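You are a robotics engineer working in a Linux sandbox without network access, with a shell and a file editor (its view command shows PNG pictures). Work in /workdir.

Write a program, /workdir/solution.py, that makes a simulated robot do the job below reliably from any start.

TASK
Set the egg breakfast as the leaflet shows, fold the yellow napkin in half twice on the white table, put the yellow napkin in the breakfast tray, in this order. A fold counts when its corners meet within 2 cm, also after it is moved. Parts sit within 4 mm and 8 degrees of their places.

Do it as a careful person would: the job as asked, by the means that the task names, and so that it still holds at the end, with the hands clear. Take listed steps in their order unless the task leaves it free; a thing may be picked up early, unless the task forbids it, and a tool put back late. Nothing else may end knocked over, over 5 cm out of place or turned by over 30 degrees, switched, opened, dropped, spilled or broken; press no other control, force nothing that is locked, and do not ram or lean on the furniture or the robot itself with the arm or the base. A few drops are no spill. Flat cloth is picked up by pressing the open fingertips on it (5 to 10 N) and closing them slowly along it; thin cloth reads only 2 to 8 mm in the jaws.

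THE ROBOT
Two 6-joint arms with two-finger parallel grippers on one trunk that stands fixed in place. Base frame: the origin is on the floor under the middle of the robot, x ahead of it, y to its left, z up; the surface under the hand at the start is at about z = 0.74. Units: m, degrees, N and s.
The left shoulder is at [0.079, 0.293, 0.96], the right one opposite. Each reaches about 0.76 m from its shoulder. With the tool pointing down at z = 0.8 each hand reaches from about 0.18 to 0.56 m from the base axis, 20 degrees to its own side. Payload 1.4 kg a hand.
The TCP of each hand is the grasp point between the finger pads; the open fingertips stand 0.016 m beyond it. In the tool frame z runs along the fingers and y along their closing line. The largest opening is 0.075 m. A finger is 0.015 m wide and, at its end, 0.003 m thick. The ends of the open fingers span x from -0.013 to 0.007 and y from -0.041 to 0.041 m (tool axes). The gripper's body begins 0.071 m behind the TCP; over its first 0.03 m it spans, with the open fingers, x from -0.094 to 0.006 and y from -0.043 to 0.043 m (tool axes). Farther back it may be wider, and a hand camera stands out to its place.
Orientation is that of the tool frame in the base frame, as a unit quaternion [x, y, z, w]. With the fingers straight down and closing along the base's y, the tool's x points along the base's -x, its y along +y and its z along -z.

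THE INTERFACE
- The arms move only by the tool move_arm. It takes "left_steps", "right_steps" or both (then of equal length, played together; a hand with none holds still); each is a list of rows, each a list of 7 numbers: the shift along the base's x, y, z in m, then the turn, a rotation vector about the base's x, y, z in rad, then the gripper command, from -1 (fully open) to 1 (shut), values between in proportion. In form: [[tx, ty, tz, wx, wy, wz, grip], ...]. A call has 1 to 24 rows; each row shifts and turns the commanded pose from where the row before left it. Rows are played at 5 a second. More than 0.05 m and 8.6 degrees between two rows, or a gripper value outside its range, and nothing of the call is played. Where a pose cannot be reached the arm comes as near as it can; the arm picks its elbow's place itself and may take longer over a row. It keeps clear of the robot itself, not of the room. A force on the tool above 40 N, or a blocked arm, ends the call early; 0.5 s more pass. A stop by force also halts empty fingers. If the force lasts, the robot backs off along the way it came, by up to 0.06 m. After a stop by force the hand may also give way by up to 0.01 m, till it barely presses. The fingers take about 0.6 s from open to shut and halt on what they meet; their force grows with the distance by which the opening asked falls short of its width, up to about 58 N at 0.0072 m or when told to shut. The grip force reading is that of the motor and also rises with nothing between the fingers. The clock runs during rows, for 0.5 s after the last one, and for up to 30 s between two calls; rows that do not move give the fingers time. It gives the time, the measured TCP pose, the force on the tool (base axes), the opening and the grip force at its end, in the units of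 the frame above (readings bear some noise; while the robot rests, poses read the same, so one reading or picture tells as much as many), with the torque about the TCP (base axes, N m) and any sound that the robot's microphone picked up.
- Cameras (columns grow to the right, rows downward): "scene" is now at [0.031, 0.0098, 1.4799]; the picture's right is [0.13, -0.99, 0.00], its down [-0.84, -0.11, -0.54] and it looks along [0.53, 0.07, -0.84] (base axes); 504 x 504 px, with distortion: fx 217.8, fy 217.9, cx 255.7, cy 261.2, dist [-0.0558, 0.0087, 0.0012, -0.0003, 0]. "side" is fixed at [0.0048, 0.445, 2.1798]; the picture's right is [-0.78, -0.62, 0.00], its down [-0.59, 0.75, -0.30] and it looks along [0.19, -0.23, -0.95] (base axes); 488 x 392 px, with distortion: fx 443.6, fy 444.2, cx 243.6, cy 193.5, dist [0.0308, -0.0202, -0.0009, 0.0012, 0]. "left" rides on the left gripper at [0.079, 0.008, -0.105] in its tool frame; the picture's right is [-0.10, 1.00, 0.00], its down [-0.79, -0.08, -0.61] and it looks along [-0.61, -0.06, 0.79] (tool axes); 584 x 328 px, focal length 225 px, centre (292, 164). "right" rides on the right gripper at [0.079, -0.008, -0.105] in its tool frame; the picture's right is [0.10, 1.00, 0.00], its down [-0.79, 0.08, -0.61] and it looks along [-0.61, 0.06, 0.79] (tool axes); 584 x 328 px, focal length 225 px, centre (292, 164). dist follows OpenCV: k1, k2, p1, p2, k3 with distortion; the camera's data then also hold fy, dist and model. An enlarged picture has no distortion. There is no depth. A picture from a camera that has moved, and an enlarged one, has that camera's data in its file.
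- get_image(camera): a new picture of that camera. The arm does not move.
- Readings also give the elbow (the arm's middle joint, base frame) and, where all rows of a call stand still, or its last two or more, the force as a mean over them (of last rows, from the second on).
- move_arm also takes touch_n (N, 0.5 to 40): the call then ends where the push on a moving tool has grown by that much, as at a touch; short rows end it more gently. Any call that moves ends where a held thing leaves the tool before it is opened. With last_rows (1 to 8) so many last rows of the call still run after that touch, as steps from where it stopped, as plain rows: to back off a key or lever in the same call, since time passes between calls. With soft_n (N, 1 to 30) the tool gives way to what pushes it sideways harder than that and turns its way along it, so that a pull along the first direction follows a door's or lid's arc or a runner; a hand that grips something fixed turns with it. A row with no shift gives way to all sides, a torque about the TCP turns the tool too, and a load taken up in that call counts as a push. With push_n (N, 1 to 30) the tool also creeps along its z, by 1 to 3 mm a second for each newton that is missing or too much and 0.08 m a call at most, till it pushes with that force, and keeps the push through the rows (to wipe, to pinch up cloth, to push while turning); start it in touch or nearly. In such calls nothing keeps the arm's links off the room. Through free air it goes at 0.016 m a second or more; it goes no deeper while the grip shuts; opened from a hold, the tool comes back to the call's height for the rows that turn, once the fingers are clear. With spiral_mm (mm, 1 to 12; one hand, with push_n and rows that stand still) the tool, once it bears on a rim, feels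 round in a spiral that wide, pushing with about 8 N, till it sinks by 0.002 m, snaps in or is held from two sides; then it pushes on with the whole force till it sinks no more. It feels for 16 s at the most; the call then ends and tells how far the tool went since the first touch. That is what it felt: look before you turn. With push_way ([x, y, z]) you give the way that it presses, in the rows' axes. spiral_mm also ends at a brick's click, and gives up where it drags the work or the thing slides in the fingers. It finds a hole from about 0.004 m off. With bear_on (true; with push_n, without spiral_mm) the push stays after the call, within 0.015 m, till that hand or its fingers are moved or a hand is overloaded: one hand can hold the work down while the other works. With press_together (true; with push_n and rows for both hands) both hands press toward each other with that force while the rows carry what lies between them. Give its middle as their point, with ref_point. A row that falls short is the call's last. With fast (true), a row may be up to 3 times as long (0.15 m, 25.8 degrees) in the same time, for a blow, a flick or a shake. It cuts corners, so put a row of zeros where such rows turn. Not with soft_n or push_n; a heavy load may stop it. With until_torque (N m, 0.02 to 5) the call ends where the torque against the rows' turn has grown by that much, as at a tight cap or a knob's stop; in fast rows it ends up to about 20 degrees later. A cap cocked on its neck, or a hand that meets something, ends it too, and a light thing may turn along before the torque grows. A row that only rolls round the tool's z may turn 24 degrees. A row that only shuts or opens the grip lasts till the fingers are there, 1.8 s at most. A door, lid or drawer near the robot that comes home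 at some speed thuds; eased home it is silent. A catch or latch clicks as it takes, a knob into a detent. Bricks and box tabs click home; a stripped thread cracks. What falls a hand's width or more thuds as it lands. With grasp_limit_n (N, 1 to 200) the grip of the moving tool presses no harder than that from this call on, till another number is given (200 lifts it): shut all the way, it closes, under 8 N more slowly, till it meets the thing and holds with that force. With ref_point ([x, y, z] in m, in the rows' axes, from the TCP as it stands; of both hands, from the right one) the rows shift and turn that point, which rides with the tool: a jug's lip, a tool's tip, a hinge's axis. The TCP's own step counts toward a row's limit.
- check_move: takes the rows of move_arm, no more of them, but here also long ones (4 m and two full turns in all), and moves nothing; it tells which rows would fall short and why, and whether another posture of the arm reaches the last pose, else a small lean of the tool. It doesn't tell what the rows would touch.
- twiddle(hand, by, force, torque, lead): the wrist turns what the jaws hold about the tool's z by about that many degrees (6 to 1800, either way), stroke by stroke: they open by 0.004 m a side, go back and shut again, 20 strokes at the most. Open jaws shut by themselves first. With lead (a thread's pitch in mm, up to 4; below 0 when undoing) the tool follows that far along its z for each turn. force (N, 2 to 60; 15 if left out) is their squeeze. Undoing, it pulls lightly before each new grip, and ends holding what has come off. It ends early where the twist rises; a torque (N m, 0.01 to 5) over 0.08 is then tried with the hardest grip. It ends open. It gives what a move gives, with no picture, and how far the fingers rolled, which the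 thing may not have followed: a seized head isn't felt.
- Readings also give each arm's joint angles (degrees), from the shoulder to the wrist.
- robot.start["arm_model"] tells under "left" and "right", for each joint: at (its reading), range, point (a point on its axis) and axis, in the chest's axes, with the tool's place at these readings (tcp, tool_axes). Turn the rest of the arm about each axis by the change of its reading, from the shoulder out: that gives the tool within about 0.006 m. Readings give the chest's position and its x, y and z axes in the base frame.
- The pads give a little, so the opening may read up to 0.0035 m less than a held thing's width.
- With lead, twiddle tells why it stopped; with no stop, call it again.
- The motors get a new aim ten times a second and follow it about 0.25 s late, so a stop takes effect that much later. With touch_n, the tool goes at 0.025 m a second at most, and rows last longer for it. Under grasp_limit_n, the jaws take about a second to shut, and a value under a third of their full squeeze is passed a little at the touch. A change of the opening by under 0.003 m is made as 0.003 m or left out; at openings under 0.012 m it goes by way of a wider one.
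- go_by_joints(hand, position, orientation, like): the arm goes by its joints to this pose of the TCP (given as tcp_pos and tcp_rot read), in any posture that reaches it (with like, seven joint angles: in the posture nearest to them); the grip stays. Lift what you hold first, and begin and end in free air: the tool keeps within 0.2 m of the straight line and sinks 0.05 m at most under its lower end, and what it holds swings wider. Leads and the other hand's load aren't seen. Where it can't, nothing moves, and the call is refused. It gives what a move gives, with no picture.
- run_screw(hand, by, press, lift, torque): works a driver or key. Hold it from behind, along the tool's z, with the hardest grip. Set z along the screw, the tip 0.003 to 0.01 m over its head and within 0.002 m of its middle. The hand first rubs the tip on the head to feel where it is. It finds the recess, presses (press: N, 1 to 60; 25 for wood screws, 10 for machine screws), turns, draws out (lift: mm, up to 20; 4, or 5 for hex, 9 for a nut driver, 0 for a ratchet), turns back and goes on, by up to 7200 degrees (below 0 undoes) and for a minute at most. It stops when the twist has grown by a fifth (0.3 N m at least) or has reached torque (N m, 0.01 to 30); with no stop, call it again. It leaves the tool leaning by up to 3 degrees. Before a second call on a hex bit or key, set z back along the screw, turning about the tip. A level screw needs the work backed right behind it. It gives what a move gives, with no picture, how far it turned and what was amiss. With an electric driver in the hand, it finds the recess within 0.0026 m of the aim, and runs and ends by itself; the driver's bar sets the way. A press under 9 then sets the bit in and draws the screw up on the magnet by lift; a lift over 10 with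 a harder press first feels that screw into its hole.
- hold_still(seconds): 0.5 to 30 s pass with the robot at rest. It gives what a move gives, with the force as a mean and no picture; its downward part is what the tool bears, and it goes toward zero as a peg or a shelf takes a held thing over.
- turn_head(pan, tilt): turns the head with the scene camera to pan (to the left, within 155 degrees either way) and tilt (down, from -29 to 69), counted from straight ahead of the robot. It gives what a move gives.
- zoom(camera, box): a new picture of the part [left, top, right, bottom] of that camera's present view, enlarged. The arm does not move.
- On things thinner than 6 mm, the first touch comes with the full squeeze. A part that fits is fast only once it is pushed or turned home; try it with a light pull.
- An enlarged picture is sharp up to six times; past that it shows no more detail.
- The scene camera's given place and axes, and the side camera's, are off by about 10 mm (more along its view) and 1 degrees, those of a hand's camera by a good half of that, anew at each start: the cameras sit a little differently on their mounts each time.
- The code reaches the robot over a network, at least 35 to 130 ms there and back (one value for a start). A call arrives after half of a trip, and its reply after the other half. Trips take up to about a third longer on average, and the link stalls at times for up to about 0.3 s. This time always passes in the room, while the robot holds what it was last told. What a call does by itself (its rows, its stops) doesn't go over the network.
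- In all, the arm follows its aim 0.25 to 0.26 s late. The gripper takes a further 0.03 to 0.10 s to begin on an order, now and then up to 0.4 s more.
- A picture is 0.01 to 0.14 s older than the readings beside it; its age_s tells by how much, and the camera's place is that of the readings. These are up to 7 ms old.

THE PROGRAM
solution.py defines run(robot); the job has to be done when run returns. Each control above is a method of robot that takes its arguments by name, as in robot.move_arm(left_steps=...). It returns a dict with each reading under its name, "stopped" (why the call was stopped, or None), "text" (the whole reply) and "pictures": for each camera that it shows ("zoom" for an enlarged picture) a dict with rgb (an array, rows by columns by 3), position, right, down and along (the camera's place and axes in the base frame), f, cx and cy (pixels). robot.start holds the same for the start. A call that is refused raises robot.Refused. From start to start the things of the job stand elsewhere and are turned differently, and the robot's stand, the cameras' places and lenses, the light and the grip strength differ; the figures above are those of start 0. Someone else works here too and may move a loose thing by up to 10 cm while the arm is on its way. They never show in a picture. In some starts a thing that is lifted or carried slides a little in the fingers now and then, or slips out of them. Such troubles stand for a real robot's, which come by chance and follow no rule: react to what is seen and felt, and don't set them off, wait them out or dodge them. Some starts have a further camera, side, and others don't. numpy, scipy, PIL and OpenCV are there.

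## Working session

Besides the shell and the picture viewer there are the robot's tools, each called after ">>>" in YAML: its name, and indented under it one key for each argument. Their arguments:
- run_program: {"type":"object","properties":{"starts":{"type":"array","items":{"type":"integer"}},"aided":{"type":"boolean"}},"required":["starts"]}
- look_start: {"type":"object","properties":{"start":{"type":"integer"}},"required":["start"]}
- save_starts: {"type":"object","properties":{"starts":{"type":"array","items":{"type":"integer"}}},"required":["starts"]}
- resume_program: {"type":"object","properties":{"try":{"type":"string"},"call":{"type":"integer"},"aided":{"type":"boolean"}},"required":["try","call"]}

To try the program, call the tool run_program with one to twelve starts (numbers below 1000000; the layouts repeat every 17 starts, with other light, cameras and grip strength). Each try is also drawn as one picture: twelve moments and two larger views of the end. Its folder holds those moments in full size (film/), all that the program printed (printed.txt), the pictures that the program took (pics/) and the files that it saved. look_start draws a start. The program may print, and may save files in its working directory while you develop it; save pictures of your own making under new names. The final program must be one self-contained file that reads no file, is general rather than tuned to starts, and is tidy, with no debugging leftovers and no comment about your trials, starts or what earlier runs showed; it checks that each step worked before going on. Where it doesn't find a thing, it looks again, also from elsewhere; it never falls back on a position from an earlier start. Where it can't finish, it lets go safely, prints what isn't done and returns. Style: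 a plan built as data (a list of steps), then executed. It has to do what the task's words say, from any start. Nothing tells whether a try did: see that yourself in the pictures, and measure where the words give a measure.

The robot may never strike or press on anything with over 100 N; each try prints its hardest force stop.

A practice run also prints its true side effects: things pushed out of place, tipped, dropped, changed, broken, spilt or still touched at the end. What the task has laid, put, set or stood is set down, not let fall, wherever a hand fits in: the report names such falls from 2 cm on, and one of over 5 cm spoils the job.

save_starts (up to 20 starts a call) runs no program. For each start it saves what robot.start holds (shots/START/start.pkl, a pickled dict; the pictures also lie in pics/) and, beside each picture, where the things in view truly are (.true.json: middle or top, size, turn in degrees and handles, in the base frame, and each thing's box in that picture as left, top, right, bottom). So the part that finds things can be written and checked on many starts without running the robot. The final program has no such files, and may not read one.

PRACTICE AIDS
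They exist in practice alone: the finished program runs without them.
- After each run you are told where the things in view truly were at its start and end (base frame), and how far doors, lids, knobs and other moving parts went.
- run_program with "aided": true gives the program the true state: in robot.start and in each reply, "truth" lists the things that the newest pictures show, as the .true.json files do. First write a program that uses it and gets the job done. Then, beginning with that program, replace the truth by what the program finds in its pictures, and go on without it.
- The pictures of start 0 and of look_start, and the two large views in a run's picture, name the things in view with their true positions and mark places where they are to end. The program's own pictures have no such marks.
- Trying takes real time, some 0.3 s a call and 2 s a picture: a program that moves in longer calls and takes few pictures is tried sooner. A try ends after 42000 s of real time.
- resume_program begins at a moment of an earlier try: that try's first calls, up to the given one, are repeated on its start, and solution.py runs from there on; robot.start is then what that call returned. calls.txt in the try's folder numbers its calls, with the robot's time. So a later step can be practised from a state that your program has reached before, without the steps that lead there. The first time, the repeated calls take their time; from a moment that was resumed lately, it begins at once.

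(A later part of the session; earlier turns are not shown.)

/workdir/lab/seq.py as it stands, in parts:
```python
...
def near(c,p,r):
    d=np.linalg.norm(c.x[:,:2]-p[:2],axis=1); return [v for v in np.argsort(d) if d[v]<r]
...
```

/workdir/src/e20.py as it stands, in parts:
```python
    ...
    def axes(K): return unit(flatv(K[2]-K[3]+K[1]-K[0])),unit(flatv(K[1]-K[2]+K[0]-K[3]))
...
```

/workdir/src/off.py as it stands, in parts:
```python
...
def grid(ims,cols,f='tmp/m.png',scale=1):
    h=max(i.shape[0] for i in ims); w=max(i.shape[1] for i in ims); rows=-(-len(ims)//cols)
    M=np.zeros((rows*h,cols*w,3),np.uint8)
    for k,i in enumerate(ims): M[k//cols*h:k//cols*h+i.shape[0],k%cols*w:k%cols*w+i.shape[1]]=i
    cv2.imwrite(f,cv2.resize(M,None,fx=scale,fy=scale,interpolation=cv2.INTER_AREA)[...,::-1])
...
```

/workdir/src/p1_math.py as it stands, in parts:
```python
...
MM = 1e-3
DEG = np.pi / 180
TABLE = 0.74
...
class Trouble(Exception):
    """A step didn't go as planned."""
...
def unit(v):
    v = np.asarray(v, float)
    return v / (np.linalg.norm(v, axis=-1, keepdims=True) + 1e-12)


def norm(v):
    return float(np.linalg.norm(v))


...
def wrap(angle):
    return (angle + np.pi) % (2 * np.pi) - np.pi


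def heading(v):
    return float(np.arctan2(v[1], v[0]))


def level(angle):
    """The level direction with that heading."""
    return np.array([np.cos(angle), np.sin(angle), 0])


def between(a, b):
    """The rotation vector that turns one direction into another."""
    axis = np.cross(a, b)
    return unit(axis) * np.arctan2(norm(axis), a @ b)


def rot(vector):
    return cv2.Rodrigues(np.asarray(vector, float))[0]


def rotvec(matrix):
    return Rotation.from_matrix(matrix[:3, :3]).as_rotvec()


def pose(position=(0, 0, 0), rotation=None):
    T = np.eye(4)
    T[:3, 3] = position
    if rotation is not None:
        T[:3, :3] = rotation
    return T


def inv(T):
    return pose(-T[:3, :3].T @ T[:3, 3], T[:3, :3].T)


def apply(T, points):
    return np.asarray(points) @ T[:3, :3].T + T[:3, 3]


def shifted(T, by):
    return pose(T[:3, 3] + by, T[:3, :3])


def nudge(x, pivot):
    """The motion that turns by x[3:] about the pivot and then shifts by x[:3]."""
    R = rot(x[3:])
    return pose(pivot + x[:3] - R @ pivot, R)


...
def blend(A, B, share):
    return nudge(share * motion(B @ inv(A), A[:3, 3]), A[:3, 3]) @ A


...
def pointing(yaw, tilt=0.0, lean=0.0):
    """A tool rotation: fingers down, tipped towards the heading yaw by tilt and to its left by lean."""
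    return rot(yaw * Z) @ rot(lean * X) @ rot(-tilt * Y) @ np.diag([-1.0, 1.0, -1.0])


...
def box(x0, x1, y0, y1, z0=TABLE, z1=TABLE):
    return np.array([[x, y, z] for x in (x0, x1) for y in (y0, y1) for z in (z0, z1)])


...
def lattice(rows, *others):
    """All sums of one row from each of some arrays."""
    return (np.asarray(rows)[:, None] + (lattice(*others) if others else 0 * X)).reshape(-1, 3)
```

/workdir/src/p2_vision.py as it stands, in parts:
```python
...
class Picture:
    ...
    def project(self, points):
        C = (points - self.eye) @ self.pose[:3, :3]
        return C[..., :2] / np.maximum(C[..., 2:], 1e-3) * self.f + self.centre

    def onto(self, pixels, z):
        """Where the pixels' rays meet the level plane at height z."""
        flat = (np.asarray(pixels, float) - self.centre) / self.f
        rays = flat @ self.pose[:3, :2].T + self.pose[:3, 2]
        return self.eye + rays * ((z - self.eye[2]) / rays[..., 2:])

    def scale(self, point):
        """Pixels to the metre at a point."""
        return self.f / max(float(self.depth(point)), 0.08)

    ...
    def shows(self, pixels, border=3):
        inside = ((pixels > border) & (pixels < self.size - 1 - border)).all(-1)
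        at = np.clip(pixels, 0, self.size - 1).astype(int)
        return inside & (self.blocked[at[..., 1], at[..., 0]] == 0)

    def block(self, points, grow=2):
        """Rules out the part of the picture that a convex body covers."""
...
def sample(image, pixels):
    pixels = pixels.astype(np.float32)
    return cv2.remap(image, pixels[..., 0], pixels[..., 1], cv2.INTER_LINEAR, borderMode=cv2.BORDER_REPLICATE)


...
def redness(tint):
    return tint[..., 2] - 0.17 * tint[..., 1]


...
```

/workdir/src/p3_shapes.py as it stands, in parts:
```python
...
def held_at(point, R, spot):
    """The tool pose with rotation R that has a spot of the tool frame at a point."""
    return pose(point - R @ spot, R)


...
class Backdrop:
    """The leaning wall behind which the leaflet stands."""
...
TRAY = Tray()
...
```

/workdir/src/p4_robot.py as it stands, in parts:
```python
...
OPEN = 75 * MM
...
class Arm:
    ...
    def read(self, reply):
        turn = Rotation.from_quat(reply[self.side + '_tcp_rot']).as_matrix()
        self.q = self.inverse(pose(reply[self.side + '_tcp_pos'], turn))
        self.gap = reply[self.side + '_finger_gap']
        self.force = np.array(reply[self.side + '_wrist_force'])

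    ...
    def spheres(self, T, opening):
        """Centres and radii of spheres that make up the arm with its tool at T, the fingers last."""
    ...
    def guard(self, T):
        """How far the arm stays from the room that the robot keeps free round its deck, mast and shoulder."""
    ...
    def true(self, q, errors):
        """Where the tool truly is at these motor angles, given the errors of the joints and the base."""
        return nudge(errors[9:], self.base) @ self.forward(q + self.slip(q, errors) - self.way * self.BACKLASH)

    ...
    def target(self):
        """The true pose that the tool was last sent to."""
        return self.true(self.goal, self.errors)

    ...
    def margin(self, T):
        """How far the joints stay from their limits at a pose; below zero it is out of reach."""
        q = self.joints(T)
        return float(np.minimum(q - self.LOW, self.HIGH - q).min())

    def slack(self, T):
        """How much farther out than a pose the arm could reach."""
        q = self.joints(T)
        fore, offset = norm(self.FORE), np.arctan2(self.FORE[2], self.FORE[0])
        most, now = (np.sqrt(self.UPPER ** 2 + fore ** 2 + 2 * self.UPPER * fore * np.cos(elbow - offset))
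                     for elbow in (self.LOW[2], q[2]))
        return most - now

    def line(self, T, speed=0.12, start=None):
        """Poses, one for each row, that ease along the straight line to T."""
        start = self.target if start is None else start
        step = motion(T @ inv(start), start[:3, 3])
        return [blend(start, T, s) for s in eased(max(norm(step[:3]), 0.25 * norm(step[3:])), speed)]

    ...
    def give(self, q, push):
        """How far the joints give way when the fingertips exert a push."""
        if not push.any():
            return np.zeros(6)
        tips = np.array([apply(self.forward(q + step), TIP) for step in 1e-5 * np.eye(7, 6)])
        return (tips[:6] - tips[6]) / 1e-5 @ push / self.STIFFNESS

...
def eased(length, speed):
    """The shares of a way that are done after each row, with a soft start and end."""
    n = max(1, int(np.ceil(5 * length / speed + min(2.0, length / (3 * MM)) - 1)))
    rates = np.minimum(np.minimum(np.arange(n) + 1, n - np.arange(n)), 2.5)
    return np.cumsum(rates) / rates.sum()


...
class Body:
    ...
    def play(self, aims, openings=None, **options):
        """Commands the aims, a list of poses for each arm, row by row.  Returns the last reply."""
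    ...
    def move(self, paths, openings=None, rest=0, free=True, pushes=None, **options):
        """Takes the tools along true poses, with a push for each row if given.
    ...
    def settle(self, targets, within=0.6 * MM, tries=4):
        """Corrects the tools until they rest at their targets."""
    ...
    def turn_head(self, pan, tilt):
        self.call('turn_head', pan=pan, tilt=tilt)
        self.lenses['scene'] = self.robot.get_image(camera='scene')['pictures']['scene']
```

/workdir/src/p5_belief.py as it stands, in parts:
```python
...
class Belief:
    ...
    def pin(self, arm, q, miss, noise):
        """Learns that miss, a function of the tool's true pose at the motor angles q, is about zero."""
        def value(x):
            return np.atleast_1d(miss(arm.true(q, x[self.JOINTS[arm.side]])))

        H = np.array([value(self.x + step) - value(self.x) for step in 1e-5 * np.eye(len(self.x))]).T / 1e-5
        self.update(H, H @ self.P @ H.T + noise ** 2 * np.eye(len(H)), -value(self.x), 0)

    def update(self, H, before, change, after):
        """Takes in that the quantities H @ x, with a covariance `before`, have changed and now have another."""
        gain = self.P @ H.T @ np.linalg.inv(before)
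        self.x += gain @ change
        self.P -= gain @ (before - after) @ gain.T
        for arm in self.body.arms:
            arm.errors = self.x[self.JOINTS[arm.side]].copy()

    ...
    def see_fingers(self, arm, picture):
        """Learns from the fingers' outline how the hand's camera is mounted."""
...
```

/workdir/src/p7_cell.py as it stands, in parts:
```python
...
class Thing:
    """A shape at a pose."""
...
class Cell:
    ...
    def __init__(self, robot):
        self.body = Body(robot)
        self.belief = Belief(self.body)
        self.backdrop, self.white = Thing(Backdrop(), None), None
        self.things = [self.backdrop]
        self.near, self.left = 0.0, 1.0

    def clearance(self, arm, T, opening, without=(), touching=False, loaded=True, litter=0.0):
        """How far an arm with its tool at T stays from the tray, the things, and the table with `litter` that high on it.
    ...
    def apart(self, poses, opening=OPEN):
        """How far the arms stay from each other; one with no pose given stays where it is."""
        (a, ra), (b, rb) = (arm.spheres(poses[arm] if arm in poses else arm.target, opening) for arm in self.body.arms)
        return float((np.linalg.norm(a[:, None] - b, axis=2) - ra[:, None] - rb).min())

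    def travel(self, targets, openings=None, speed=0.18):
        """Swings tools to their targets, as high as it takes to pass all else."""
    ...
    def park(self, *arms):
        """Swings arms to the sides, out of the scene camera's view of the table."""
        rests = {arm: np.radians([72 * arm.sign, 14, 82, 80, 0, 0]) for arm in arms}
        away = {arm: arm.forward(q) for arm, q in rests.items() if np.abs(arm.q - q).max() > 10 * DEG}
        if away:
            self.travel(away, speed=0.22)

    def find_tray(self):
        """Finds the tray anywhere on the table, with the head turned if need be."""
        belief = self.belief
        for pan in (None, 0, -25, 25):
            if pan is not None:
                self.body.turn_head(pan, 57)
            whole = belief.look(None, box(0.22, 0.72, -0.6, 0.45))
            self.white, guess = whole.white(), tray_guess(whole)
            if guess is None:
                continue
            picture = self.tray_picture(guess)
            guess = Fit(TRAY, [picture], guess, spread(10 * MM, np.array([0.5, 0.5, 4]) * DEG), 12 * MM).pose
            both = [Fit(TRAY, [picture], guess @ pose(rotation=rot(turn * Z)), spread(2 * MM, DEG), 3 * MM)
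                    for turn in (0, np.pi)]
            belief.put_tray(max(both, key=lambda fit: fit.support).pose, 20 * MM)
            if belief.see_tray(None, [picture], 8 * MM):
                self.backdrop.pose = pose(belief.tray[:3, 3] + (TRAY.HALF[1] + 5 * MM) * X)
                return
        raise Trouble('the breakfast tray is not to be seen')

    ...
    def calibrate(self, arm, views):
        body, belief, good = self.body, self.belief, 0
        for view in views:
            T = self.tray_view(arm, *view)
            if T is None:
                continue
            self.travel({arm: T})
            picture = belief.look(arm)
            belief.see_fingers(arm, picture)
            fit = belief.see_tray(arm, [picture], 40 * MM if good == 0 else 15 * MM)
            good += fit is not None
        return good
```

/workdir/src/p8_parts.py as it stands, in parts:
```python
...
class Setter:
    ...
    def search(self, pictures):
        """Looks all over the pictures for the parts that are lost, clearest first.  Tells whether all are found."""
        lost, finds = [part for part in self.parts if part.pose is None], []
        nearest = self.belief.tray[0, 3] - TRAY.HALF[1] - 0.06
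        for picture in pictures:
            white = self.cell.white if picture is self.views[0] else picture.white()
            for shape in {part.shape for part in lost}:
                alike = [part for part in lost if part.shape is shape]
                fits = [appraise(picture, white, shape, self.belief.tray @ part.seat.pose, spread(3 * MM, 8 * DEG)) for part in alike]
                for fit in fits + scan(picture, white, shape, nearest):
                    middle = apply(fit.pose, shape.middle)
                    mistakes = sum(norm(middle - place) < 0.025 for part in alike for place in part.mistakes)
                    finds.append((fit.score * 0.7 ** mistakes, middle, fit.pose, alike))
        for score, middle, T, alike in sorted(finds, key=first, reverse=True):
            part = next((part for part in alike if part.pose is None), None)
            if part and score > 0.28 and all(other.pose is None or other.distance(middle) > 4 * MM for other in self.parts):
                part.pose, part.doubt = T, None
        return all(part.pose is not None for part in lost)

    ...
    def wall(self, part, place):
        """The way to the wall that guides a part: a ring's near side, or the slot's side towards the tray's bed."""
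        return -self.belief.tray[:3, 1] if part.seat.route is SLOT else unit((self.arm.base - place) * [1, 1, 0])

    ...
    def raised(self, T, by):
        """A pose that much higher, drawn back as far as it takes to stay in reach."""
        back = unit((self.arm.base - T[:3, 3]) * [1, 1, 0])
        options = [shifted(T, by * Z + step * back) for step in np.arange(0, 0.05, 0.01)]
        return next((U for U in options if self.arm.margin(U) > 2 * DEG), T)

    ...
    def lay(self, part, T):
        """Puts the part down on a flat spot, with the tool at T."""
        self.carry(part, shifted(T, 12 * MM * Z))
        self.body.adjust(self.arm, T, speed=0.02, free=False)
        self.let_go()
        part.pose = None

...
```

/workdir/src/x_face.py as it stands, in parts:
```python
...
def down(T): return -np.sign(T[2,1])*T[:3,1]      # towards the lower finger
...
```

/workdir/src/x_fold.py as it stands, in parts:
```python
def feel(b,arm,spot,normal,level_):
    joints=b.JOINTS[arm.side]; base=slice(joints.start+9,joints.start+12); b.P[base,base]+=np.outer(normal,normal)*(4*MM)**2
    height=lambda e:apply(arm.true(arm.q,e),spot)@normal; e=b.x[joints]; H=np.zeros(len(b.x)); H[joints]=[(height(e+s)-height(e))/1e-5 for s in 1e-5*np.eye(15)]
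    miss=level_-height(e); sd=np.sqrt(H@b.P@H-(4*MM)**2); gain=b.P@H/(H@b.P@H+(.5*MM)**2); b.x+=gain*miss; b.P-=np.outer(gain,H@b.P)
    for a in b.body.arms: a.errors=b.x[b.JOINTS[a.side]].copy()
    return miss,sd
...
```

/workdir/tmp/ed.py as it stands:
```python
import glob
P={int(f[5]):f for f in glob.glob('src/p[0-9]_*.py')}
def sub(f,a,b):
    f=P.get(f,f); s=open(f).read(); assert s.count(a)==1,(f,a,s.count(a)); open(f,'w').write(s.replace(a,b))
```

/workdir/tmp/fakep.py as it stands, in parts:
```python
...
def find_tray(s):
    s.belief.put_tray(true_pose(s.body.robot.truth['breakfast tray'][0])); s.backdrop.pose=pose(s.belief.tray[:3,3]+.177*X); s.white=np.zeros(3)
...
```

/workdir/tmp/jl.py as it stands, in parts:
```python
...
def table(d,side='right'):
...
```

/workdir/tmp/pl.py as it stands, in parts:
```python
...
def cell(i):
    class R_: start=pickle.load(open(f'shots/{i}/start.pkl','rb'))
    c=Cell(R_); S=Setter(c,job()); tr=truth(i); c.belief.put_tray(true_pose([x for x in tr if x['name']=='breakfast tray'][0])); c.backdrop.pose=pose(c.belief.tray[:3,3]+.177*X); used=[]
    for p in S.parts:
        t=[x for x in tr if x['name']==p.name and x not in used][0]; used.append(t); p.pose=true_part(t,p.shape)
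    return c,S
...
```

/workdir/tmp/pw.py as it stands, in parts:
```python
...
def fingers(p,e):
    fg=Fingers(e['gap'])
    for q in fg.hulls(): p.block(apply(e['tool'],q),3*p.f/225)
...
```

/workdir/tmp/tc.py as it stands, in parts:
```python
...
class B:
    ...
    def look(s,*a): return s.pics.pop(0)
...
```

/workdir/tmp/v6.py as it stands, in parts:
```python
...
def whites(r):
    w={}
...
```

```bash
cd /workdir && cp -r src tmp/src_bak_ctx16 && cat > src/p9a_napkin_sight.py <<'E'

# ---------------------------------------------------------------- seeing the napkin and the table's edges

def is_yellow(tint):
    return tint[..., 1] - tint[..., 2] - 2 * np.maximum(redness(tint), 0) > 0.38


class Outline:
    """The napkin's silhouette in a picture, laid on the level plane at some height over the table.

    Its points are `open` where nothing borders on them that might hide more of the napkin.
    """

    def __init__(self, picture, white, height):
        mask = (is_yellow(picture.channels - white) & (picture.blocked == 0)).astype(np.uint8)
        mask = cv2.morphologyEx(mask, cv2.MORPH_OPEN, np.ones((2, 2)))
        mask = cv2.morphologyEx(mask, cv2.MORPH_CLOSE, np.ones((9, 9)))
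        contours = cv2.findContours(mask, cv2.RETR_EXTERNAL, cv2.CHAIN_APPROX_NONE)[0]
        least = 150 + 0.05 * max(map(cv2.contourArea, contours), default=0)
        contours = [contour[:, 0] for contour in contours if cv2.contourArea(contour) > least]
        if not contours:
            raise Trouble('the napkin is not to be seen')
        self.picture, self.pixels = picture, np.vstack(contours) - 0.5
        self.points = picture.onto(self.pixels, TABLE + height)
        self.open = picture.shows(self.pixels[:, None] + 4 * np.array([[1, 0], [0, 1], [-1, 0], [0, -1]]), 0).all(1)

    def around(self, point, reach):
        return np.linalg.norm(self.points[:, :2] - point[:2], axis=1) < reach

    def outermost(self, among, way):
        """The point, among some, that lies farthest in a direction."""
        index = np.where(among, self.points @ way, -np.inf).argmax()
        if not (among & self.open)[index]:
            raise Trouble("the napkin's hem is not to be seen")
        return self.points[index]

    def corner(self, near, ways, reach):
        """The corner that bounds all layers in two directions, within reach of where it is expected."""
        tip = self.outermost(self.around(near, reach), sum(ways))
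        offsets = self.points[self.around(tip, 14 * MM)] - tip
        if (offsets @ sum(ways)).max() > 0:
            raise Trouble("the napkin's corner is not where it should be")
        return tip + sum((offsets @ way).max() * way for way in ways)

    def square(self, yaw=0.0):
        """The corners of a rectangular outline, anticlockwise from the one on the far right when facing about yaw."""
        (x, y), _, angle = cv2.minAreaRect(self.points[:, :2].astype(np.float32))
        yaw += wrap(4 * (angle * DEG - yaw)) / 4
        ways = [level(yaw + k * np.pi / 2) for k in range(-1, 4)]
        return np.array([self.corner(np.array([x, y]), pair, 1.0) for pair in zip(ways, ways[1:])])

    def in_tool(self, T, depth):
        """The outline in the frame of a tool at T, laid on the plane that lies so far along the fingers."""
        eye = apply(inv(T), self.picture.eye)
        rays = np.c_[(self.pixels - self.picture.centre) / self.picture.f, np.ones(len(self.pixels))]
        rays = rays @ (inv(T) @ self.picture.pose)[:3, :3].T
        return eye + rays * (depth - eye[2]) / rays[:, 2:]


def sides(corners):
    """The ways along a rectangle's near hem to the left and along its left hem away from the robot, at full length."""
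    return (corners[1] + corners[2] - corners[0] - corners[3]) / 2, (corners[0] + corners[1] - corners[2] - corners[3]) / 2


def table_edge(picture, white, start, way, along):
    """How far along `way` the white table ends, looking from the line that runs `along` from a point on it."""
    steps = np.arange(-0.02, 0.25, 0.5 * MM)
    points = lattice(start + np.linspace(0, 1, 80)[:, None] * along, steps[:, None] * way)
    pixels = picture.project(points).reshape(80, -1, 2)
    tint = cv2.GaussianBlur(sample(picture.channels, pixels) - white, (0, 0), 2)
    drop = (tint[:, :-8, 0] - tint[:, 8:, 0]) * picture.shows(pixels[:, 8:]) * (tint[:, :-8, 1] < 0.3) * (tint[:, 8:, 1] < 0.4)
    drop = np.clip(drop, -0.4, 0.4).mean(0)
    begin = np.argmax(drop >= min(0.12, drop.max()))
    return float(start @ way + steps[4 + begin + drop[begin:begin + 16].argmax()])
E
cat > src/p9b_hands.py <<'E'


# ---------------------------------------------------------------- moves for handling cloth

END = np.array([1, 0, 16]) * MM
END_CORNERS = np.array([[6, 0, 16], [-5, 0, 16], [-13, 0, 8]]) * MM


def flat(v):
    return np.asarray(v) * [1, 1, 0]


def on_table(point, height=0.0):
    return flat(point) + (TABLE + height) * Z


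def fingertips(T):
    return apply(T, END)


def slanted(yaw, pitch, roll=-90):
    """A tool rotation that points to a heading and that far below level, by default with one finger over the other (degrees)."""
    return pointing(yaw * DEG, (90 - pitch) * DEG) @ rot(roll * DEG * Z)


def opened(T, opening):
    """The pose in which the lower finger stays where it is at T when the shut hand opens."""
    return shifted(T, np.sign(T[2, 1]) * T[:3, 1] * opening / 2)


def leading(T, gap, normal):
    """The fingertips' corner that first meets a face with this normal; at an upright face, that of the lower finger."""
    corners = lattice(END_CORNERS, np.outer([gap / 2, gap / 2 + 3 * MM, -gap / 2, -gap / 2 - 3 * MM], Y))
    if normal[2] == 0:
        corners = corners[apply(T, corners)[:, 2] < fingertips(T)[2]]
    return corners[(apply(T, corners) @ normal).argmin()]


def against(T, gap, normal, offset):
    """The pose, shifted along the normal, in which the fingertips just meet the plane with that normal and offset."""
    return shifted(T, (offset - apply(T, leading(T, gap, normal)) @ normal) * normal)


def through(keys, speed):
    """For each arm a path that eases its fingertips through its key poses, in step with the other's."""
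    tips = {arm: [T @ pose(END) for T in poses] for arm, poses in keys.items()}
    lengths = np.max([[max(norm((B - A)[:3, 3]), 0.14 * norm(rotvec(B @ inv(A)))) for A, B in zip(poses, poses[1:])]
                      for poses in tips.values()], axis=0)
    marks = np.r_[0, np.cumsum(lengths + 1e-6)]
    places = np.interp(eased(marks[-1], speed) * marks[-1], marks, np.arange(len(marks))) * (1 - 1e-9)
    return {arm: [blend(poses[int(u)], poses[int(u) + 1], u % 1) @ pose(-END) for u in places] for arm, poses in tips.items()}


class Hands:
    """Moves of the fingertips, in which the wrists give way as far as reach and room demand."""
    TURNS = np.array([v for v in lattice(*(np.outer([0, 1, -1], axis) for axis in (X, Y, Z))) if 0 < np.abs(v).sum() < 3])

    def __init__(self, cell):
        self.cell, self.body = cell, cell.body

    def crowding(self, arm, T, opening=4 * MM, others=(), room=8 * MM):
        """The cost of a pose for coming near the joints' limits, the robot's body, the things or the other arm."""
        lacks = [(7 * DEG - arm.margin(T)) / (1.5 * DEG), (12 * MM - arm.guard(T)) / (3 * MM),
                 (room - self.cell.clearance(arm, T, opening, touching=True)) / (2 * MM),
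                 (35 * MM - self.cell.apart({**dict(others), arm: T}, opening)) / (8 * MM)]
        return (np.maximum(lacks, 0) ** 2).sum()

    def posture(self, arm, point, wish, leeway=(15, 15, 15), also=(), start=None, **needs):
        """The pose with the fingertips at a point that keeps nearest to a wished rotation.

        The leeway is in degrees about the tool's axes.  The pose has to be possible `also` when shifted by some offsets.
        """
        def cost(x):
            T = held_at(point, wish @ rot(x), END)
            return ((x / np.radians(leeway)) ** 2).sum() + sum(self.crowding(arm, shifted(T, by), **needs) for by in (0, *also))

        starts = [np.zeros(3)] + ([] if start is None else [rotvec(wish.T @ start[:3, :3])])
        best, x = min(((cost(x), x) for x in starts), key=first)
        turns, step = unit(self.TURNS), 12 * DEG
        while step > DEG and best > 0:
            for k, turn in enumerate(turns):
                value = cost(x + step * turn)
                if value < best - 1e-3:
                    best, x, turns = value, x + step * turn, np.roll(turns, -k, 0)
                    break
            else:
                step /= 2
        return held_at(point, wish @ rot(x), END)

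    def glide(self, keys, speed, rest=0, opening=4 * MM):
        """Takes fingertips through keys, each of which gives some arms a point, a wished rotation and its leeway."""
        poses = {arm: [arm.target] for arm in keys[0]}
        for key in keys:
            for arm, wanted in key.items():
                latest = {other: path[-1] for other, path in poses.items()}
                poses[arm].append(self.posture(arm, *wanted, start=latest[arm], others=latest, opening=opening))
        if self.body.move(through(poses, speed), rest=rest, free=False)['stopped']:
            raise Trouble('a hand has met something')

    def draw(self, ways, speed=0.05):
        """Takes each of some hands through offsets from where it is, without turning it."""
        keys = [{arm: (fingertips(arm.target) + by, arm.target[:3, :3]) for arm, by in zip(ways, offsets)}
                for offsets in zip(*ways.values())]
        self.glide(keys, speed, opening=max(arm.opening for arm in ways))

    def open(self, arms, opening):
        """Opens hands by raising the upper finger."""
        self.body.move({arm: [opened(arm.target, share * opening) for share in (0.5, 1, 1)] for arm in arms},
                       {arm: [opening] for arm in arms}, free=False)

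    def touch(self, arm, T, normal, offset, force=5):
        """Presses the fingertips on a face of the table, near the pose T, and learns from where they stop."""
        T, push, share = against(T, arm.opening, normal, offset), -force * normal, 0
        for depth in np.array([1, 9, 17]) * MM:
            path = arm.line(shifted(T, -depth * normal), 0.035)
            shares = [share] * len(path) + ([1, 1] if share else [0.33, 0.66, 1, 1, 1])
            self.body.move({arm: path}, rest=len(shares) - len(path), free=False, pushes=np.outer(shares, push))
            unhindered, share = arm.true(arm.goal + arm.give(arm.goal, push), arm.errors), 1
            if (fingertips(arm.pose) - fingertips(unhindered)) @ normal > 4.5 * MM:
                return self.cell.belief.feel(arm, leading(arm.pose, arm.opening, normal), normal, offset)
        raise Trouble('the table is not to be felt')

    def stroke(self, arm, keys, opening, force):
        """Presses the fingertips on cloth and slides them through key poses.  Returns how far they have gone."""
        height, low = fingertips(keys[0])[2], shifted(keys[0], 0.025 * Z)
        self.cell.travel({arm: shifted(low, 0.04 * Z)}, {arm: opening})
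        self.body.move({arm: arm.line(low, 0.07)}, rest=1)
        self.body.settle({arm: low}, 1.5 * MM, 2)
        self.touch(arm, keys[0], Z, height)
        start = fingertips(arm.pose)
        path = [against(shifted(T, start - fingertips(keys[0])), opening, Z, height) for T in through({arm: keys}, 0.06)[arm]]
        steps = flat(np.diff([start, *map(fingertips, path)], axis=0))
        pushes = force * (0.25 * steps / np.maximum(np.linalg.norm(steps, axis=1, keepdims=True), MM) - Z)
        self.body.move({arm: path}, rest=2, free=False, pushes=pushes)
        end = fingertips(arm.pose)
        top = self.posture(arm, end + 0.055 * Z, keys[-1][:3, :3])
        self.body.move({arm: [held_at(end + 0.055 * share * Z, blend(keys[-1], top, share ** 2)[:3, :3], END)
                              for share in (0.02, 0.08, 0.2, 0.45, 0.8, 1)]}, free=False)
        return flat(end - start)

    def drag(self, arm, points, wish, leeway, force):
        """Draws cloth along with the shut fingers, through points on its top.  Returns how far they have gone."""
        needs = dict(also=[0.06 * Z + 0.012 * unit(flat(points[-1] - arm.base))], room=12 * MM)
        start = self.posture(arm, points[0], wish, leeway, **needs)
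        end = self.posture(arm, points[-1], start[:3, :3], **needs)
        start = self.posture(arm, points[0], end[:3, :3], **needs)
        points = [*points[:-1], points[-1] + 2 * MM * unit(points[-1] - points[-2])]
        keys = [held_at(point, blend(start, end, k / (len(points) - 1))[:3, :3], END) for k, point in enumerate(points)]
        return self.stroke(arm, keys, 0.0, force)

    def twirl(self, arm, point, angle, opening=0.06):
        """Turns cloth about a point on its top, with the open fingers pressed on it."""
        needs, options = dict(opening=opening, room=12 * MM), []
        for swing in (0, 15, -15, 30):
            middle = heading(point - arm.base) + swing * DEG
            keys = [self.posture(arm, point, pointing(middle + share * angle), (1, 25, 1), [0.05 * Z], **needs)
                    for share in np.linspace(-0.5, 0.5, 4)]
            options.append((sum(self.crowding(arm, T, **needs) + 6 * (1 + T[2, 2]) for T in keys), keys))
            if options[-1][0] < 2:
                break
        self.stroke(arm, min(options, key=first)[1], opening, 6)
E
cat > src/p9c_folder.py <<'E'


# ---------------------------------------------------------------- folding the napkin

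def swerve(levers, paths):
    """How far the flat napkin turns as a fingertip draws it along each of some paths.

    Points are complex numbers, and the levers run from the napkin's middle to the fingertip.
    """
    turns, gyration = 0, 0.135
    for step in np.diff(paths, axis=0):
        turns = turns + (np.conj(levers * np.exp(1j * turns)) * step).imag / (gyration ** 2 + np.abs(levers) ** 2)
    return turns


def complex_of(point):
    return point[0] + 1j * point[1]


class Bite:
    """How a corner is drawn over the table's left edge and gripped there (mm).

    These are the cloth's thickness, how far the corner juts out, and how far from the near hem the fingers take it.
    The drawing finger, which points that far below level (degrees), presses `ahead` of the near hem and `inward` along it.
    """

    def __init__(self, thickness, overhang, tail, ahead, inward, pitch=32, gain=1.0):
        self.thickness, self.overhang, self.tail = thickness * MM, overhang * MM, tail * MM
        self.ahead, self.inward, self.pitch, self.gain = ahead * MM, inward * MM, pitch, gain

    def spot(self, corner, along):
        return on_table(corner + self.ahead * np.cross(along, Z) - self.inward * along, self.thickness)


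SHEET, STRIP, PACKET = Bite(2, 26, 21, 60, 52, gain=1.07), Bite(4, 28, 36, 55, 50), Bite(8, 36, 8, 48, 48, pitch=40)


class Folder:
    """Folds the napkin and lays it in the tray.

    Cloth is taken by its faces: the left hand grips what has been drawn over the table's left edge, and the right hand
    grips the hem that the left hand has raised.  Corners are counted anticlockwise from the far right one.
    """
    SAIL = unit([0.16, 0.12, 0.26])
    APEX, TIGHT, APEX2, RELEASE = 0.177, 1.0, 0.176, 0

    def __init__(self, cell):
        self.cell, self.body, self.belief, self.hands = cell, cell.body, cell.belief, Hands(cell)
        self.left, self.right = self.body.arms
        self.width = self.length = None

    # ---- seeing

    def outline(self, arm=None, height=MM, around=None):
        """The napkin as a hand or, with no arm, the head sees it; the head looks to the left of the tray by default."""
        if arm:
            return Outline(self.belief.look(arm, around), self.cell.whites[arm.side], height)
        y = self.belief.tray[1, 3]
        picture = self.belief.look(None, box(0.18, 0.75, y + 0.08, y + 0.62) if around is None else around)
        for arm in self.body.arms:
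            for centre, radius in zip(*arm.spheres(arm.pose, arm.gap)):
                picture.block(np.tile(centre, (3, 1)), radius * picture.scale(centre))
        return Outline(picture, self.cell.whites['scene'], height)

    def survey(self, height=MM, yaw=0.0):
        """The napkin's outline and corners, seen with the arms out of the way, and with the head turned if need be."""
        self.cell.park(*self.body.arms)
        for pan in (None, 25, 0):
            if pan is not None:
                self.body.turn_head(pan, 57)
            with suppress(Trouble):
                outline = self.outline(None, height, None if pan is None else box(0.18, 0.8, -0.3, 0.65))
                return outline, outline.square(yaw)
        raise Trouble('the napkin is not to be seen')

    def measure(self):
        """Finds the flat napkin and the table's edges beside it.  Returns its corners."""
        outline, corners = self.survey()
        corners[0] = corners[1] + corners[3] - corners[2]
        self.width, self.length = map(norm, sides(corners))
        if abs(norm(corners[2] - corners[0]) - norm(corners[3] - corners[1])) > 0.06 or min(self.width, self.length) < 0.3:
            raise Trouble('the napkin does not lie flat')
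        start, white = on_table(corners[2] + 0.02 * X - 0.02 * Y), self.cell.whites['scene']
        self.cell.left = table_edge(outline.picture, white, start, Y, 0.35 * X)
        self.cell.near = -table_edge(outline.picture, white, start, -X, -0.35 * Y)
        return corners

    def folded(self, width, length, height, yaw=0.0):
        """The corners of the napkin, which should have been folded to about this size."""
        corners = self.survey(height, yaw)[1]
        if np.abs(np.linalg.norm(sides(corners), axis=1) - [width, length]).max() > 0.045:
            raise Trouble('the fold has not come out square')
        return corners

    def corner(self, arm, near, ways, reach):
        """A corner on the table as a hand or the head sees it, or where it is expected if it is hidden."""
        with suppress(Trouble):
            return on_table(self.outline(arm, 2 * MM).corner(near, ways, reach))
        return near

    def jutting(self, near, along, bite):
        """The corner by the table's edge as if it didn't droop, seen from the left hand straight above the edge."""
        arm, edge = self.left, self.cell.left
        self.cell.travel({arm: self.hands.posture(arm, on_table(near) + np.array([66, -14, 57]) * MM, slanted(-47, 40), (15, 25, 10))},
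                         {arm: OPEN})
        outline = self.outline(arm, bite.thickness / 2)
        (x, y), close = outline.points[:, :2].T, outline.around(near, 0.07)
        hem = outline.outermost(close & (np.abs(y - min(edge, near[1]) + 13 * MM) < 9 * MM), np.cross(Z, along))
        tip = outline.outermost(close & (np.abs(x - hem[0] - 0.02) < 0.02), Y)
        return on_table(hem + along * (tip[1] + 0.08 * max(tip[1] - edge, 0) - hem[1]) / along[1])

    def holds(self, arm):
        return 0.3 * MM < arm.gap < 14 * MM

    def insist(self, *arms):
        if not all(map(self.holds, arms)):
            raise Trouble('the napkin has slipped out')

    # ---- moving it over the table

    def free(self):
        """Draws the napkin out from under the tray if that stands on it, while the right hand lifts the tray's rim."""
        for _ in range(3):
            corners = self.measure()
            hem = corners[0] + np.linspace(0, 1, 30)[:, None] * (corners[3] - corners[0])
            gap = (np.abs(apply(inv(self.belief.tray), hem)[:, :2]) - TRAY.HALF).max(1).min()
            if gap > 3 * MM:
                return
            rim, spot = self.lift_rim(), on_table(corners.mean(0) + 0.11 * Y, SHEET.thickness)
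            try:
                self.haul([spot, spot + (18 * MM - gap) * Y])
            finally:
                self.lower_rim(rim)
            self.cell.find_tray()
        raise Trouble('the tray stands on the napkin')

    def lift_rim(self):
        """Tips the tray a little by its left wall.  Returns the tool's pose for setting it down."""
        arm, tray, opening = self.right, self.belief.tray, 35 * MM
        out = tray[:3, 0] * np.sign(tray[1, 0])
        ahead = np.cross(out, Z)
        rim = tray[:3, 3] + (TRAY.HALF[0] - TRAY.WALL / 2) * out - 0.01 * ahead + 11 * MM * Z
        T = self.hands.posture(arm, rim, pointing(heading(ahead), 20 * DEG), (5, 40, 2), [0.06 * Z], opening=opening, room=2 * MM)
        self.cell.travel({arm: shifted(T, 0.06 * Z)}, {arm: opening})
        self.body.move({arm: arm.line(shifted(T, 0.025 * Z), 0.07)}, rest=1)
        self.body.settle({arm: arm.target}, MM, 2)
        self.body.move({arm: arm.line(T, 0.05)}, rest=1)
        self.body.grip(arm, 0, 4)
        self.body.grip(arm, 0, 2)
        if abs(arm.gap - TRAY.WALL) < 6 * MM:
            tipped = nudge(np.r_[0, 0, 0, 3.6 * DEG * ahead], tray[:3, 3] - TRAY.HALF[0] * out) @ T
            self.body.move({arm: arm.line(tipped, 0.04)}, rest=2, free=False, pushes=[2 * Z])
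        return T

    def lower_rim(self, T):
        arm = self.right
        self.body.move({arm: arm.line(T, 0.04)}, rest=1, free=False)
        self.body.grip(arm, 35 * MM, 3)
        self.body.move({arm: arm.line(shifted(T, 0.06 * Z), 0.07)}, free=False)
        self.cell.park(*self.body.arms)

    def haul(self, points):
        wish = pointing(heading(points[len(points) // 2] - self.left.base))
        self.hands.drag(self.left, points, wish, (25, 15, 60), 7)

    @property
    def nearest(self):
        """How near to the robot the left hand can grip at the table's edge."""
        return 0.345 if self.cell.left < 0.388 else 0.325

    def bring(self):
        """Draws the flat napkin to where both hands can take its near hem.  Returns its corners."""
        for attempt in range(4):
            corners = self.measure()
            spot = complex_of(SHEET.spot(corners[2], unit(sides(corners)[0])))
            path = spot + np.linspace(0, 1j, 12) * (self.cell.left + SHEET.overhang - corners[2, 1]) / SHEET.gain
            later = path[-1] + (complex_of(corners.T) - spot) * np.exp(1j * swerve(spot - complex_of(corners.mean(0)), path))
            misses = [(self.nearest - later[2].real) / (6 * MM), (0.316 - later[3].real) / (6 * MM), (later[2].real - 0.38) / 0.02,
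                      abs(np.angle(later[1] - later[2]) + 3 * DEG) / (7 * DEG)]
            if max(misses) < 1 + 0.8 * attempt:
                return corners
            self.haul(self.course(corners))
        raise Trouble('the napkin cannot be brought within reach')

    def course(self, corners):
        """The fingertip's way that brings the flat napkin beside the table's edge, and turns it square as it trails."""
        corner, left, far = map(complex_of, (corners[2], *sides(corners)))
        u, v, bulge = (grid.ravel() for grid in np.meshgrid(*[np.linspace(0.1, 0.9, 12)] * 2, np.linspace(-0.16, 0.16, 5)))
        spots, levers = corner - u * left + v * far, (0.5 - u) * left + (v - 0.5) * far
        goal = np.clip(corner.real, self.nearest, 0.36) + 1j * (self.cell.left - 0.02)
        shares, turns = np.linspace(0, 1, 25)[:, None], 4 * DEG - np.angle(far)
        for _ in range(2):
            ways = goal + (spots - corner) * np.exp(1j * turns) - spots
            paths = spots + shares * ways * (1 + 4j * bulge * (1 - shares))
            turns = swerve(levers, paths)
        lacks = [np.abs(turns + np.angle(far) - 4 * DEG) / (4 * DEG), np.abs(bulge) / 0.12,
                 (paths.imag.max(0) - self.cell.left + 0.023) / 0.002, (max(self.cell.near + 0.03, 0.265) - paths.real.min(0)) / 0.005,
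                 (0.07 - (np.conj(levers) * ways).real / np.abs(ways)) / 0.05,
                 (np.abs(paths - complex_of(self.left.base)).max(0) - 0.5) / 0.04]
        best = paths[::4, (np.maximum(lacks, 0) ** 2).sum(0).argmin()]
        return [np.array([point.real, point.imag, TABLE + SHEET.thickness]) for point in best]

    # ---- taking it at the table's edge

    def by_edge(self, x):
        """Gives the open left hand's pose at the table's edge, for a height of the lower fingertip and a share of the way out."""
        point, out = np.array([x, self.cell.left + 9 * MM, TABLE + 6 * MM]), np.array([-0.03, 0.05, 0])
        R = self.hands.posture(self.left, point, slanted(-47, 27), (15, 25, 10), [out - 0.015 * Z, out + 0.06 * Z], opening=OPEN)[:3, :3]
        return lambda height, share=0.0: opened(held_at(on_table(point + share * out, height), R, END), OPEN)

    def reach_under(self, at, height):
        """Brings the open left hand down beside the table, and near to its edge."""
        arm = self.left
        self.cell.travel({arm: at(0.03, 1)}, {arm: OPEN})
        self.body.move(through({arm: [arm.target, at(height, 1), at(height, 0.4)]}, 0.08), rest=1)
        self.body.settle({arm: arm.target}, 2 * MM, 1)

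    def feel_edge(self):
        """Teaches the left hand exactly where the table's edge is."""
        arm, at = self.left, self.by_edge(self.nearest + 0.035)
        self.reach_under(at, -0.02)
        self.hands.touch(arm, at(-0.02), Y, self.cell.left, 3)
        self.body.move(through({arm: [arm.pose, at(-0.02, 1), at(0.03, 1)]}, 0.08), free=False)

    def present(self, corner, along, bite):
        """Draws the cloth until a corner juts over the table's edge, and returns where that corner is.

        The near hem runs `along` to the corner.
        """
        for attempt in range(5):
            lack = self.cell.left + bite.overhang - corner[1]
            if abs(lack) > (4 + attempt) * MM:
                spot = bite.spot(corner, along)
                points = [spot, spot + lack / bite.gain * Y]
                corner = corner + bite.gain * self.hands.drag(self.left, points, slanted(-48, bite.pitch), (15, 25, 10), 4.5)
            elif attempt:
                return corner
            corner = self.jutting(corner, along, bite)
        raise Trouble("the napkin cannot be drawn over the table's edge")

    def grip(self, corner, bite):
        """Raises the lower finger under the jutting cloth, and shuts the upper one on it.  Tells whether that holds it."""
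        arm, at, low = self.left, self.by_edge(corner[0] + bite.tail), -bite.overhang - 8 * MM
        self.reach_under(at, low)
        for gap in np.array([5, 10, 15]) * MM:
            under = against(at(low), OPEN, Y, self.cell.left + gap)
            up = shifted(under, (6 * MM - low) * Z)
            self.body.move({arm: arm.line(under, 0.05) + [under] + arm.line(up, 0.05, under)}, rest=1, free=False)
            if up[2, 3] - arm.pose[2, 3] < 14 * MM:
                openings, shut = np.linspace(OPEN, 0, 7), opened(shifted(up, 2 * MM * Z), -OPEN)
                self.body.move({arm: [opened(shut, opening) for opening in openings[1:]]}, {arm: openings}, rest=3, free=False,
                               grasp_limit_n=200)
                if self.holds(arm):
                    return True
                break
        self.body.grip(arm, 0.05, 2)
        self.hands.draw({arm: [0.03 * Y, 0.045 * Y + 0.08 * Z]})
        return False

    def take(self, corner, along, bite):
        """Takes the cloth with the left hand near a corner, and returns where that corner lay."""
        for _ in range(3):
            corner = self.present(corner, along, bite)
            if self.grip(corner, bite):
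                return corner
        raise Trouble('the napkin cannot be gripped')

    # ---- the first fold

    def fold_once(self):
        """Hangs the napkin from its near corners, lays its free half out towards the robot, and brings the held half back on it."""
        self.measure()
        self.feel_edge()
        corners = self.bring()
        along = unit(sides(corners)[0])
        corner = self.take(corners[2], along, SHEET)
        other = self.corner(None, corner - self.width * along, (-X, -Y), 0.08)
        along, hold = unit(corner - other), flat(fingertips(self.left.pose) - corner)
        insets, tail = {self.left: -hold @ along}, hold @ np.cross(along, Z)
        self.raise_hem(other, insets[self.left])
        insets[self.right] = self.straddle(other)
        Drape(self, insets, tail).fold()

    def raise_hem(self, corner, inset):
        """Lifts the left hand until the near hem rises steeply from its other corner."""
        arm, start = self.left, fingertips(self.left.pose)
        way = corner + (self.width - inset) * self.SAIL - start
        self.hands.glide([{arm: (start + [across, across, up] * way, slanted(-48, 27 + 28 * up), (15, 20, 25))}
                          for across, up in ((0.06, 0.25), (0.4, 0.7), (1, 1))], 0.09, rest=2)
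        self.insist(arm)

    def straddle(self, corner):
        """Grips the rising hem with the right hand, and returns about how far from its corner."""
        arm, opening, wish = self.right, 0.07, slanted(heading(self.SAIL) / DEG + 3, 36, 0)
        for up in np.array([42, 58, 74]) * MM:
            self.cell.park(arm)
            corner = self.corner(None, corner, (level(-140 * DEG),), 0.06)
            point = corner + np.array([8.2, 29.5, 33]) * MM + (up - 45 * MM) * self.SAIL + 22 * MM * wish[:, 2]
            T = self.hands.posture(arm, point, wish, (10, 10, 8), [-0.05 * wish[:, 2]], opening=opening)
            before = shifted(T, -0.05 * T[:3, 2])
            self.cell.travel({arm: before}, {arm: opening})
            self.body.settle({arm: before}, 1.5 * MM, 2)
            self.body.move({arm: arm.line(T, 0.05)}, rest=1, free=False)
            self.body.play({arm: [arm.aim] * 6}, {arm: [0.05, 0.03, 0.015, 0]}, grasp_limit_n=200)
            if self.holds(arm):
                return up - 5 * MM
            self.body.grip(arm, opening, 2)
            self.body.move({arm: arm.line(before, 0.06)}, free=False)
        raise Trouble("the napkin's second corner cannot be gripped")

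    # ---- the second fold

    def fold_again(self):
        """Turns the strip's left end over, and lays it on the right end."""
        corners = self.folded(self.width, self.length / 2, 2 * MM)
        along = unit(corners[2] - corners[3])
        arm, corner = self.left, self.take(corners[2], along, STRIP)
        other = self.corner(None, corner - self.width * along, (-X, -Y), 0.06)
        along, start = unit(corner - other), on_table(fingertips(arm.pose))
        ahead = np.cross(along, Z)
        hold = (start - corner) @ ahead * ahead - (start - corner) @ along * along
        span = norm(other + hold - start)

        def key(back, height, turned):
            point = other + hold + back * along + height * Z
            return {arm: (point, rot((36 + 109 * turned) * DEG * ahead) @ slanted(-45, 0), (15, 20, 25))}

        self.hands.glide([key(0.97 * span, 0.04, 0.1), key(0.78 * span, 0.115, 0.3), key(0.48 * span, self.APEX2, 0.55),
                          key(0.087, 0.16, 0.68), key(0.048, 0.125, 0.8), key(0.017, 0.075, 0.95)], 0.085, rest=1)
        self.insist(arm)
        other = self.corner(arm, other, (-ahead, -along), 0.03)
        self.hands.glide([key(0.003, 0.042, 1)], 0.06, rest=1)
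        self.hands.glide([key(0, 0.026, 1), key(0, 0.016, 1)], 0.04, rest=1)
        out = unit(-along - 0.35 * ahead)
        self.body.grip(arm, 14 * MM)
        self.body.grip(arm, 14 * MM, 2)
        self.hands.draw({arm: [0.01 * out + 0.005 * Z, 0.036 * out + 0.007 * Z, 0.045 * out + 0.06 * Z]})

    # ---- into the tray

    def turn_packet(self):
        """Turns the packet until its loose corners point over the table's edge.  Returns its corners, those third."""
        size, goal, yaw = (self.width / 2, self.length / 2), -20 * DEG, 90 * DEG
        for attempt in range(4):
            corners = self.folded(*size, 3 * MM, yaw)
            yaw = heading(corners[0] - corners[2]) + 45 * DEG
            if abs(goal - yaw) < (15 + 5 * attempt) * DEG:
                return corners
            self.hands.twirl(self.left, on_table(corners.mean(0), PACKET.thickness), goal - yaw)
            yaw = goal
        raise Trouble('the folded napkin cannot be turned')

    def put_in_tray(self):
        """Lifts the packet by its four loose corners, and lays it on the tray's bed from the opposite corner on."""
        corners, arm = self.turn_packet(), self.left
        diagonal, bed = corners[0] - corners[2], apply(self.belief.tray, TRAY.BED)
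        corner = self.take(corners[2], unit(corners[2] - corners[3]), PACKET)
        start, way, long = fingertips(arm.target), unit(diagonal), np.hypot(self.width, self.length) / 2
        hang, skew = long - (start - corner) @ way, wrap(heading(arm.target[:3, 2]) - heading(way)) / DEG
        across = level(heading(self.belief.tray[:3, 0]) + 45 * DEG)
        across = level(wrap(4 * (heading(across) + 45 * DEG)) / 4 - 45 * DEG)
        far = bed + (long / 2 - 0.004) * across

        def key(point, way, pitch=45):
            return {arm: (point, rot(heading(way) * Z) @ rot(pitch * DEG * Y) @ slanted(skew, 0), (40, 12, 15))}

        def over(back, height):
            return key(far - back * across + height * Z, across)

        self.hands.glide([key(start + out * way + up * Z, way, pitch) for out, up, pitch in
                          ((0.005, 0.04, 32), (0.04, 0.125, 42), (0.1, hang + 0.005, 45), (0.12, hang + 0.05, 45))], 0.09, rest=2)
        self.insist(arm)
        back = next((back for back in np.arange(0.004, 0.07, 0.005) if arm.margin(held_at(
            far - back * across + (hang + 0.03) * Z, slanted(heading(far - arm.base) / DEG, 12), END)) > 6 * DEG), 0.07)
        halfway = on_table((start + 0.12 * way + far - back * across) / 2, hang + 0.055)
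        self.hands.glide([key(halfway, way + across), over(back, hang + 0.03)], 0.12, rest=3)
        self.hands.glide([over(back, hang - 0.005), over(max(back + 0.025, 0.042), hang - 0.035), over(0.107, hang - 0.095),
                          over(hang - 0.049, 0.07), over(hang - 0.012, 0.034), over(hang, 0.018)], 0.06, rest=1)
        self.insist(arm)
        self.body.move({arm: [opened(arm.target, opening * MM) for opening in (4, 8, 8)]}, {arm: [18 * MM]}, free=False)
        self.hands.draw({arm: [-0.012 * across + 0.006 * Z, -0.03 * across + 0.016 * Z, -0.04 * across + 0.07 * Z]})

    def check_tray(self):
        """Looks whether the folded napkin lies within the tray's bed."""
        self.cell.park(*self.body.arms)
        tray = self.belief.tray
        outline = self.outline(None, 0.015, apply(tray, box(-0.17, 0.17, -0.22, 0.15, 0, 0.02)))
        if np.abs(apply(inv(tray), outline.points) - TRAY.BED)[:, :2].max() > TRAY.HALF[0] + 0.015:
            raise Trouble('the napkin does not lie within the tray')

    def let_go(self):
        """Lowers what the hands still hold to the table, lets go of it and clears the hands away."""
        arms = [arm for arm in self.body.arms if arm.opening == 0 and self.holds(arm)]
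        with suppress(Trouble):
            if arms:
                self.hands.draw({arm: [min(0, TABLE + 0.03 - fingertips(arm.target)[2]) * Z] for arm in arms})
                self.hands.open(arms, 0.03)
                self.hands.draw({arm: [0.06 * Z - 0.04 * arm.target[:3, 2]] for arm in arms})
        self.cell.park(*self.body.arms)


class Drape:
    """The first fold, from when both hands hold the near hem, each some way in from its corner.

    Places count from the middle of the lane's near end: `ahead` along it, and `left` across it.
    """

    def __init__(self, folder, insets, tail):
        self.folder, self.hands, self.insets = folder, folder.hands, insets
        self.arms = left, right = folder.body.arms
        self.tails = {left: tail, right: 0.02}
        edge, tray = folder.cell.left, apply(folder.belief.tray, TRAY.HALF[0] * np.array([X, -X]))[:, 1].max()
        self.yaw, self.back = (4 * DEG, 0.045) if edge > 0.448 else (0.0, 0.065)
        self.ahead, self.left = level(self.yaw), level(self.yaw + np.pi / 2)
        middle = np.array([0.365, np.clip(tray + folder.width / 2 + 0.02, edge - 0.208, edge - 0.19), TABLE])
        self.corners = {arm: middle + arm.sign * folder.width / 2 * self.left for arm in self.arms}
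        self.hem = unit(fingertips(left.target) - fingertips(right.target))
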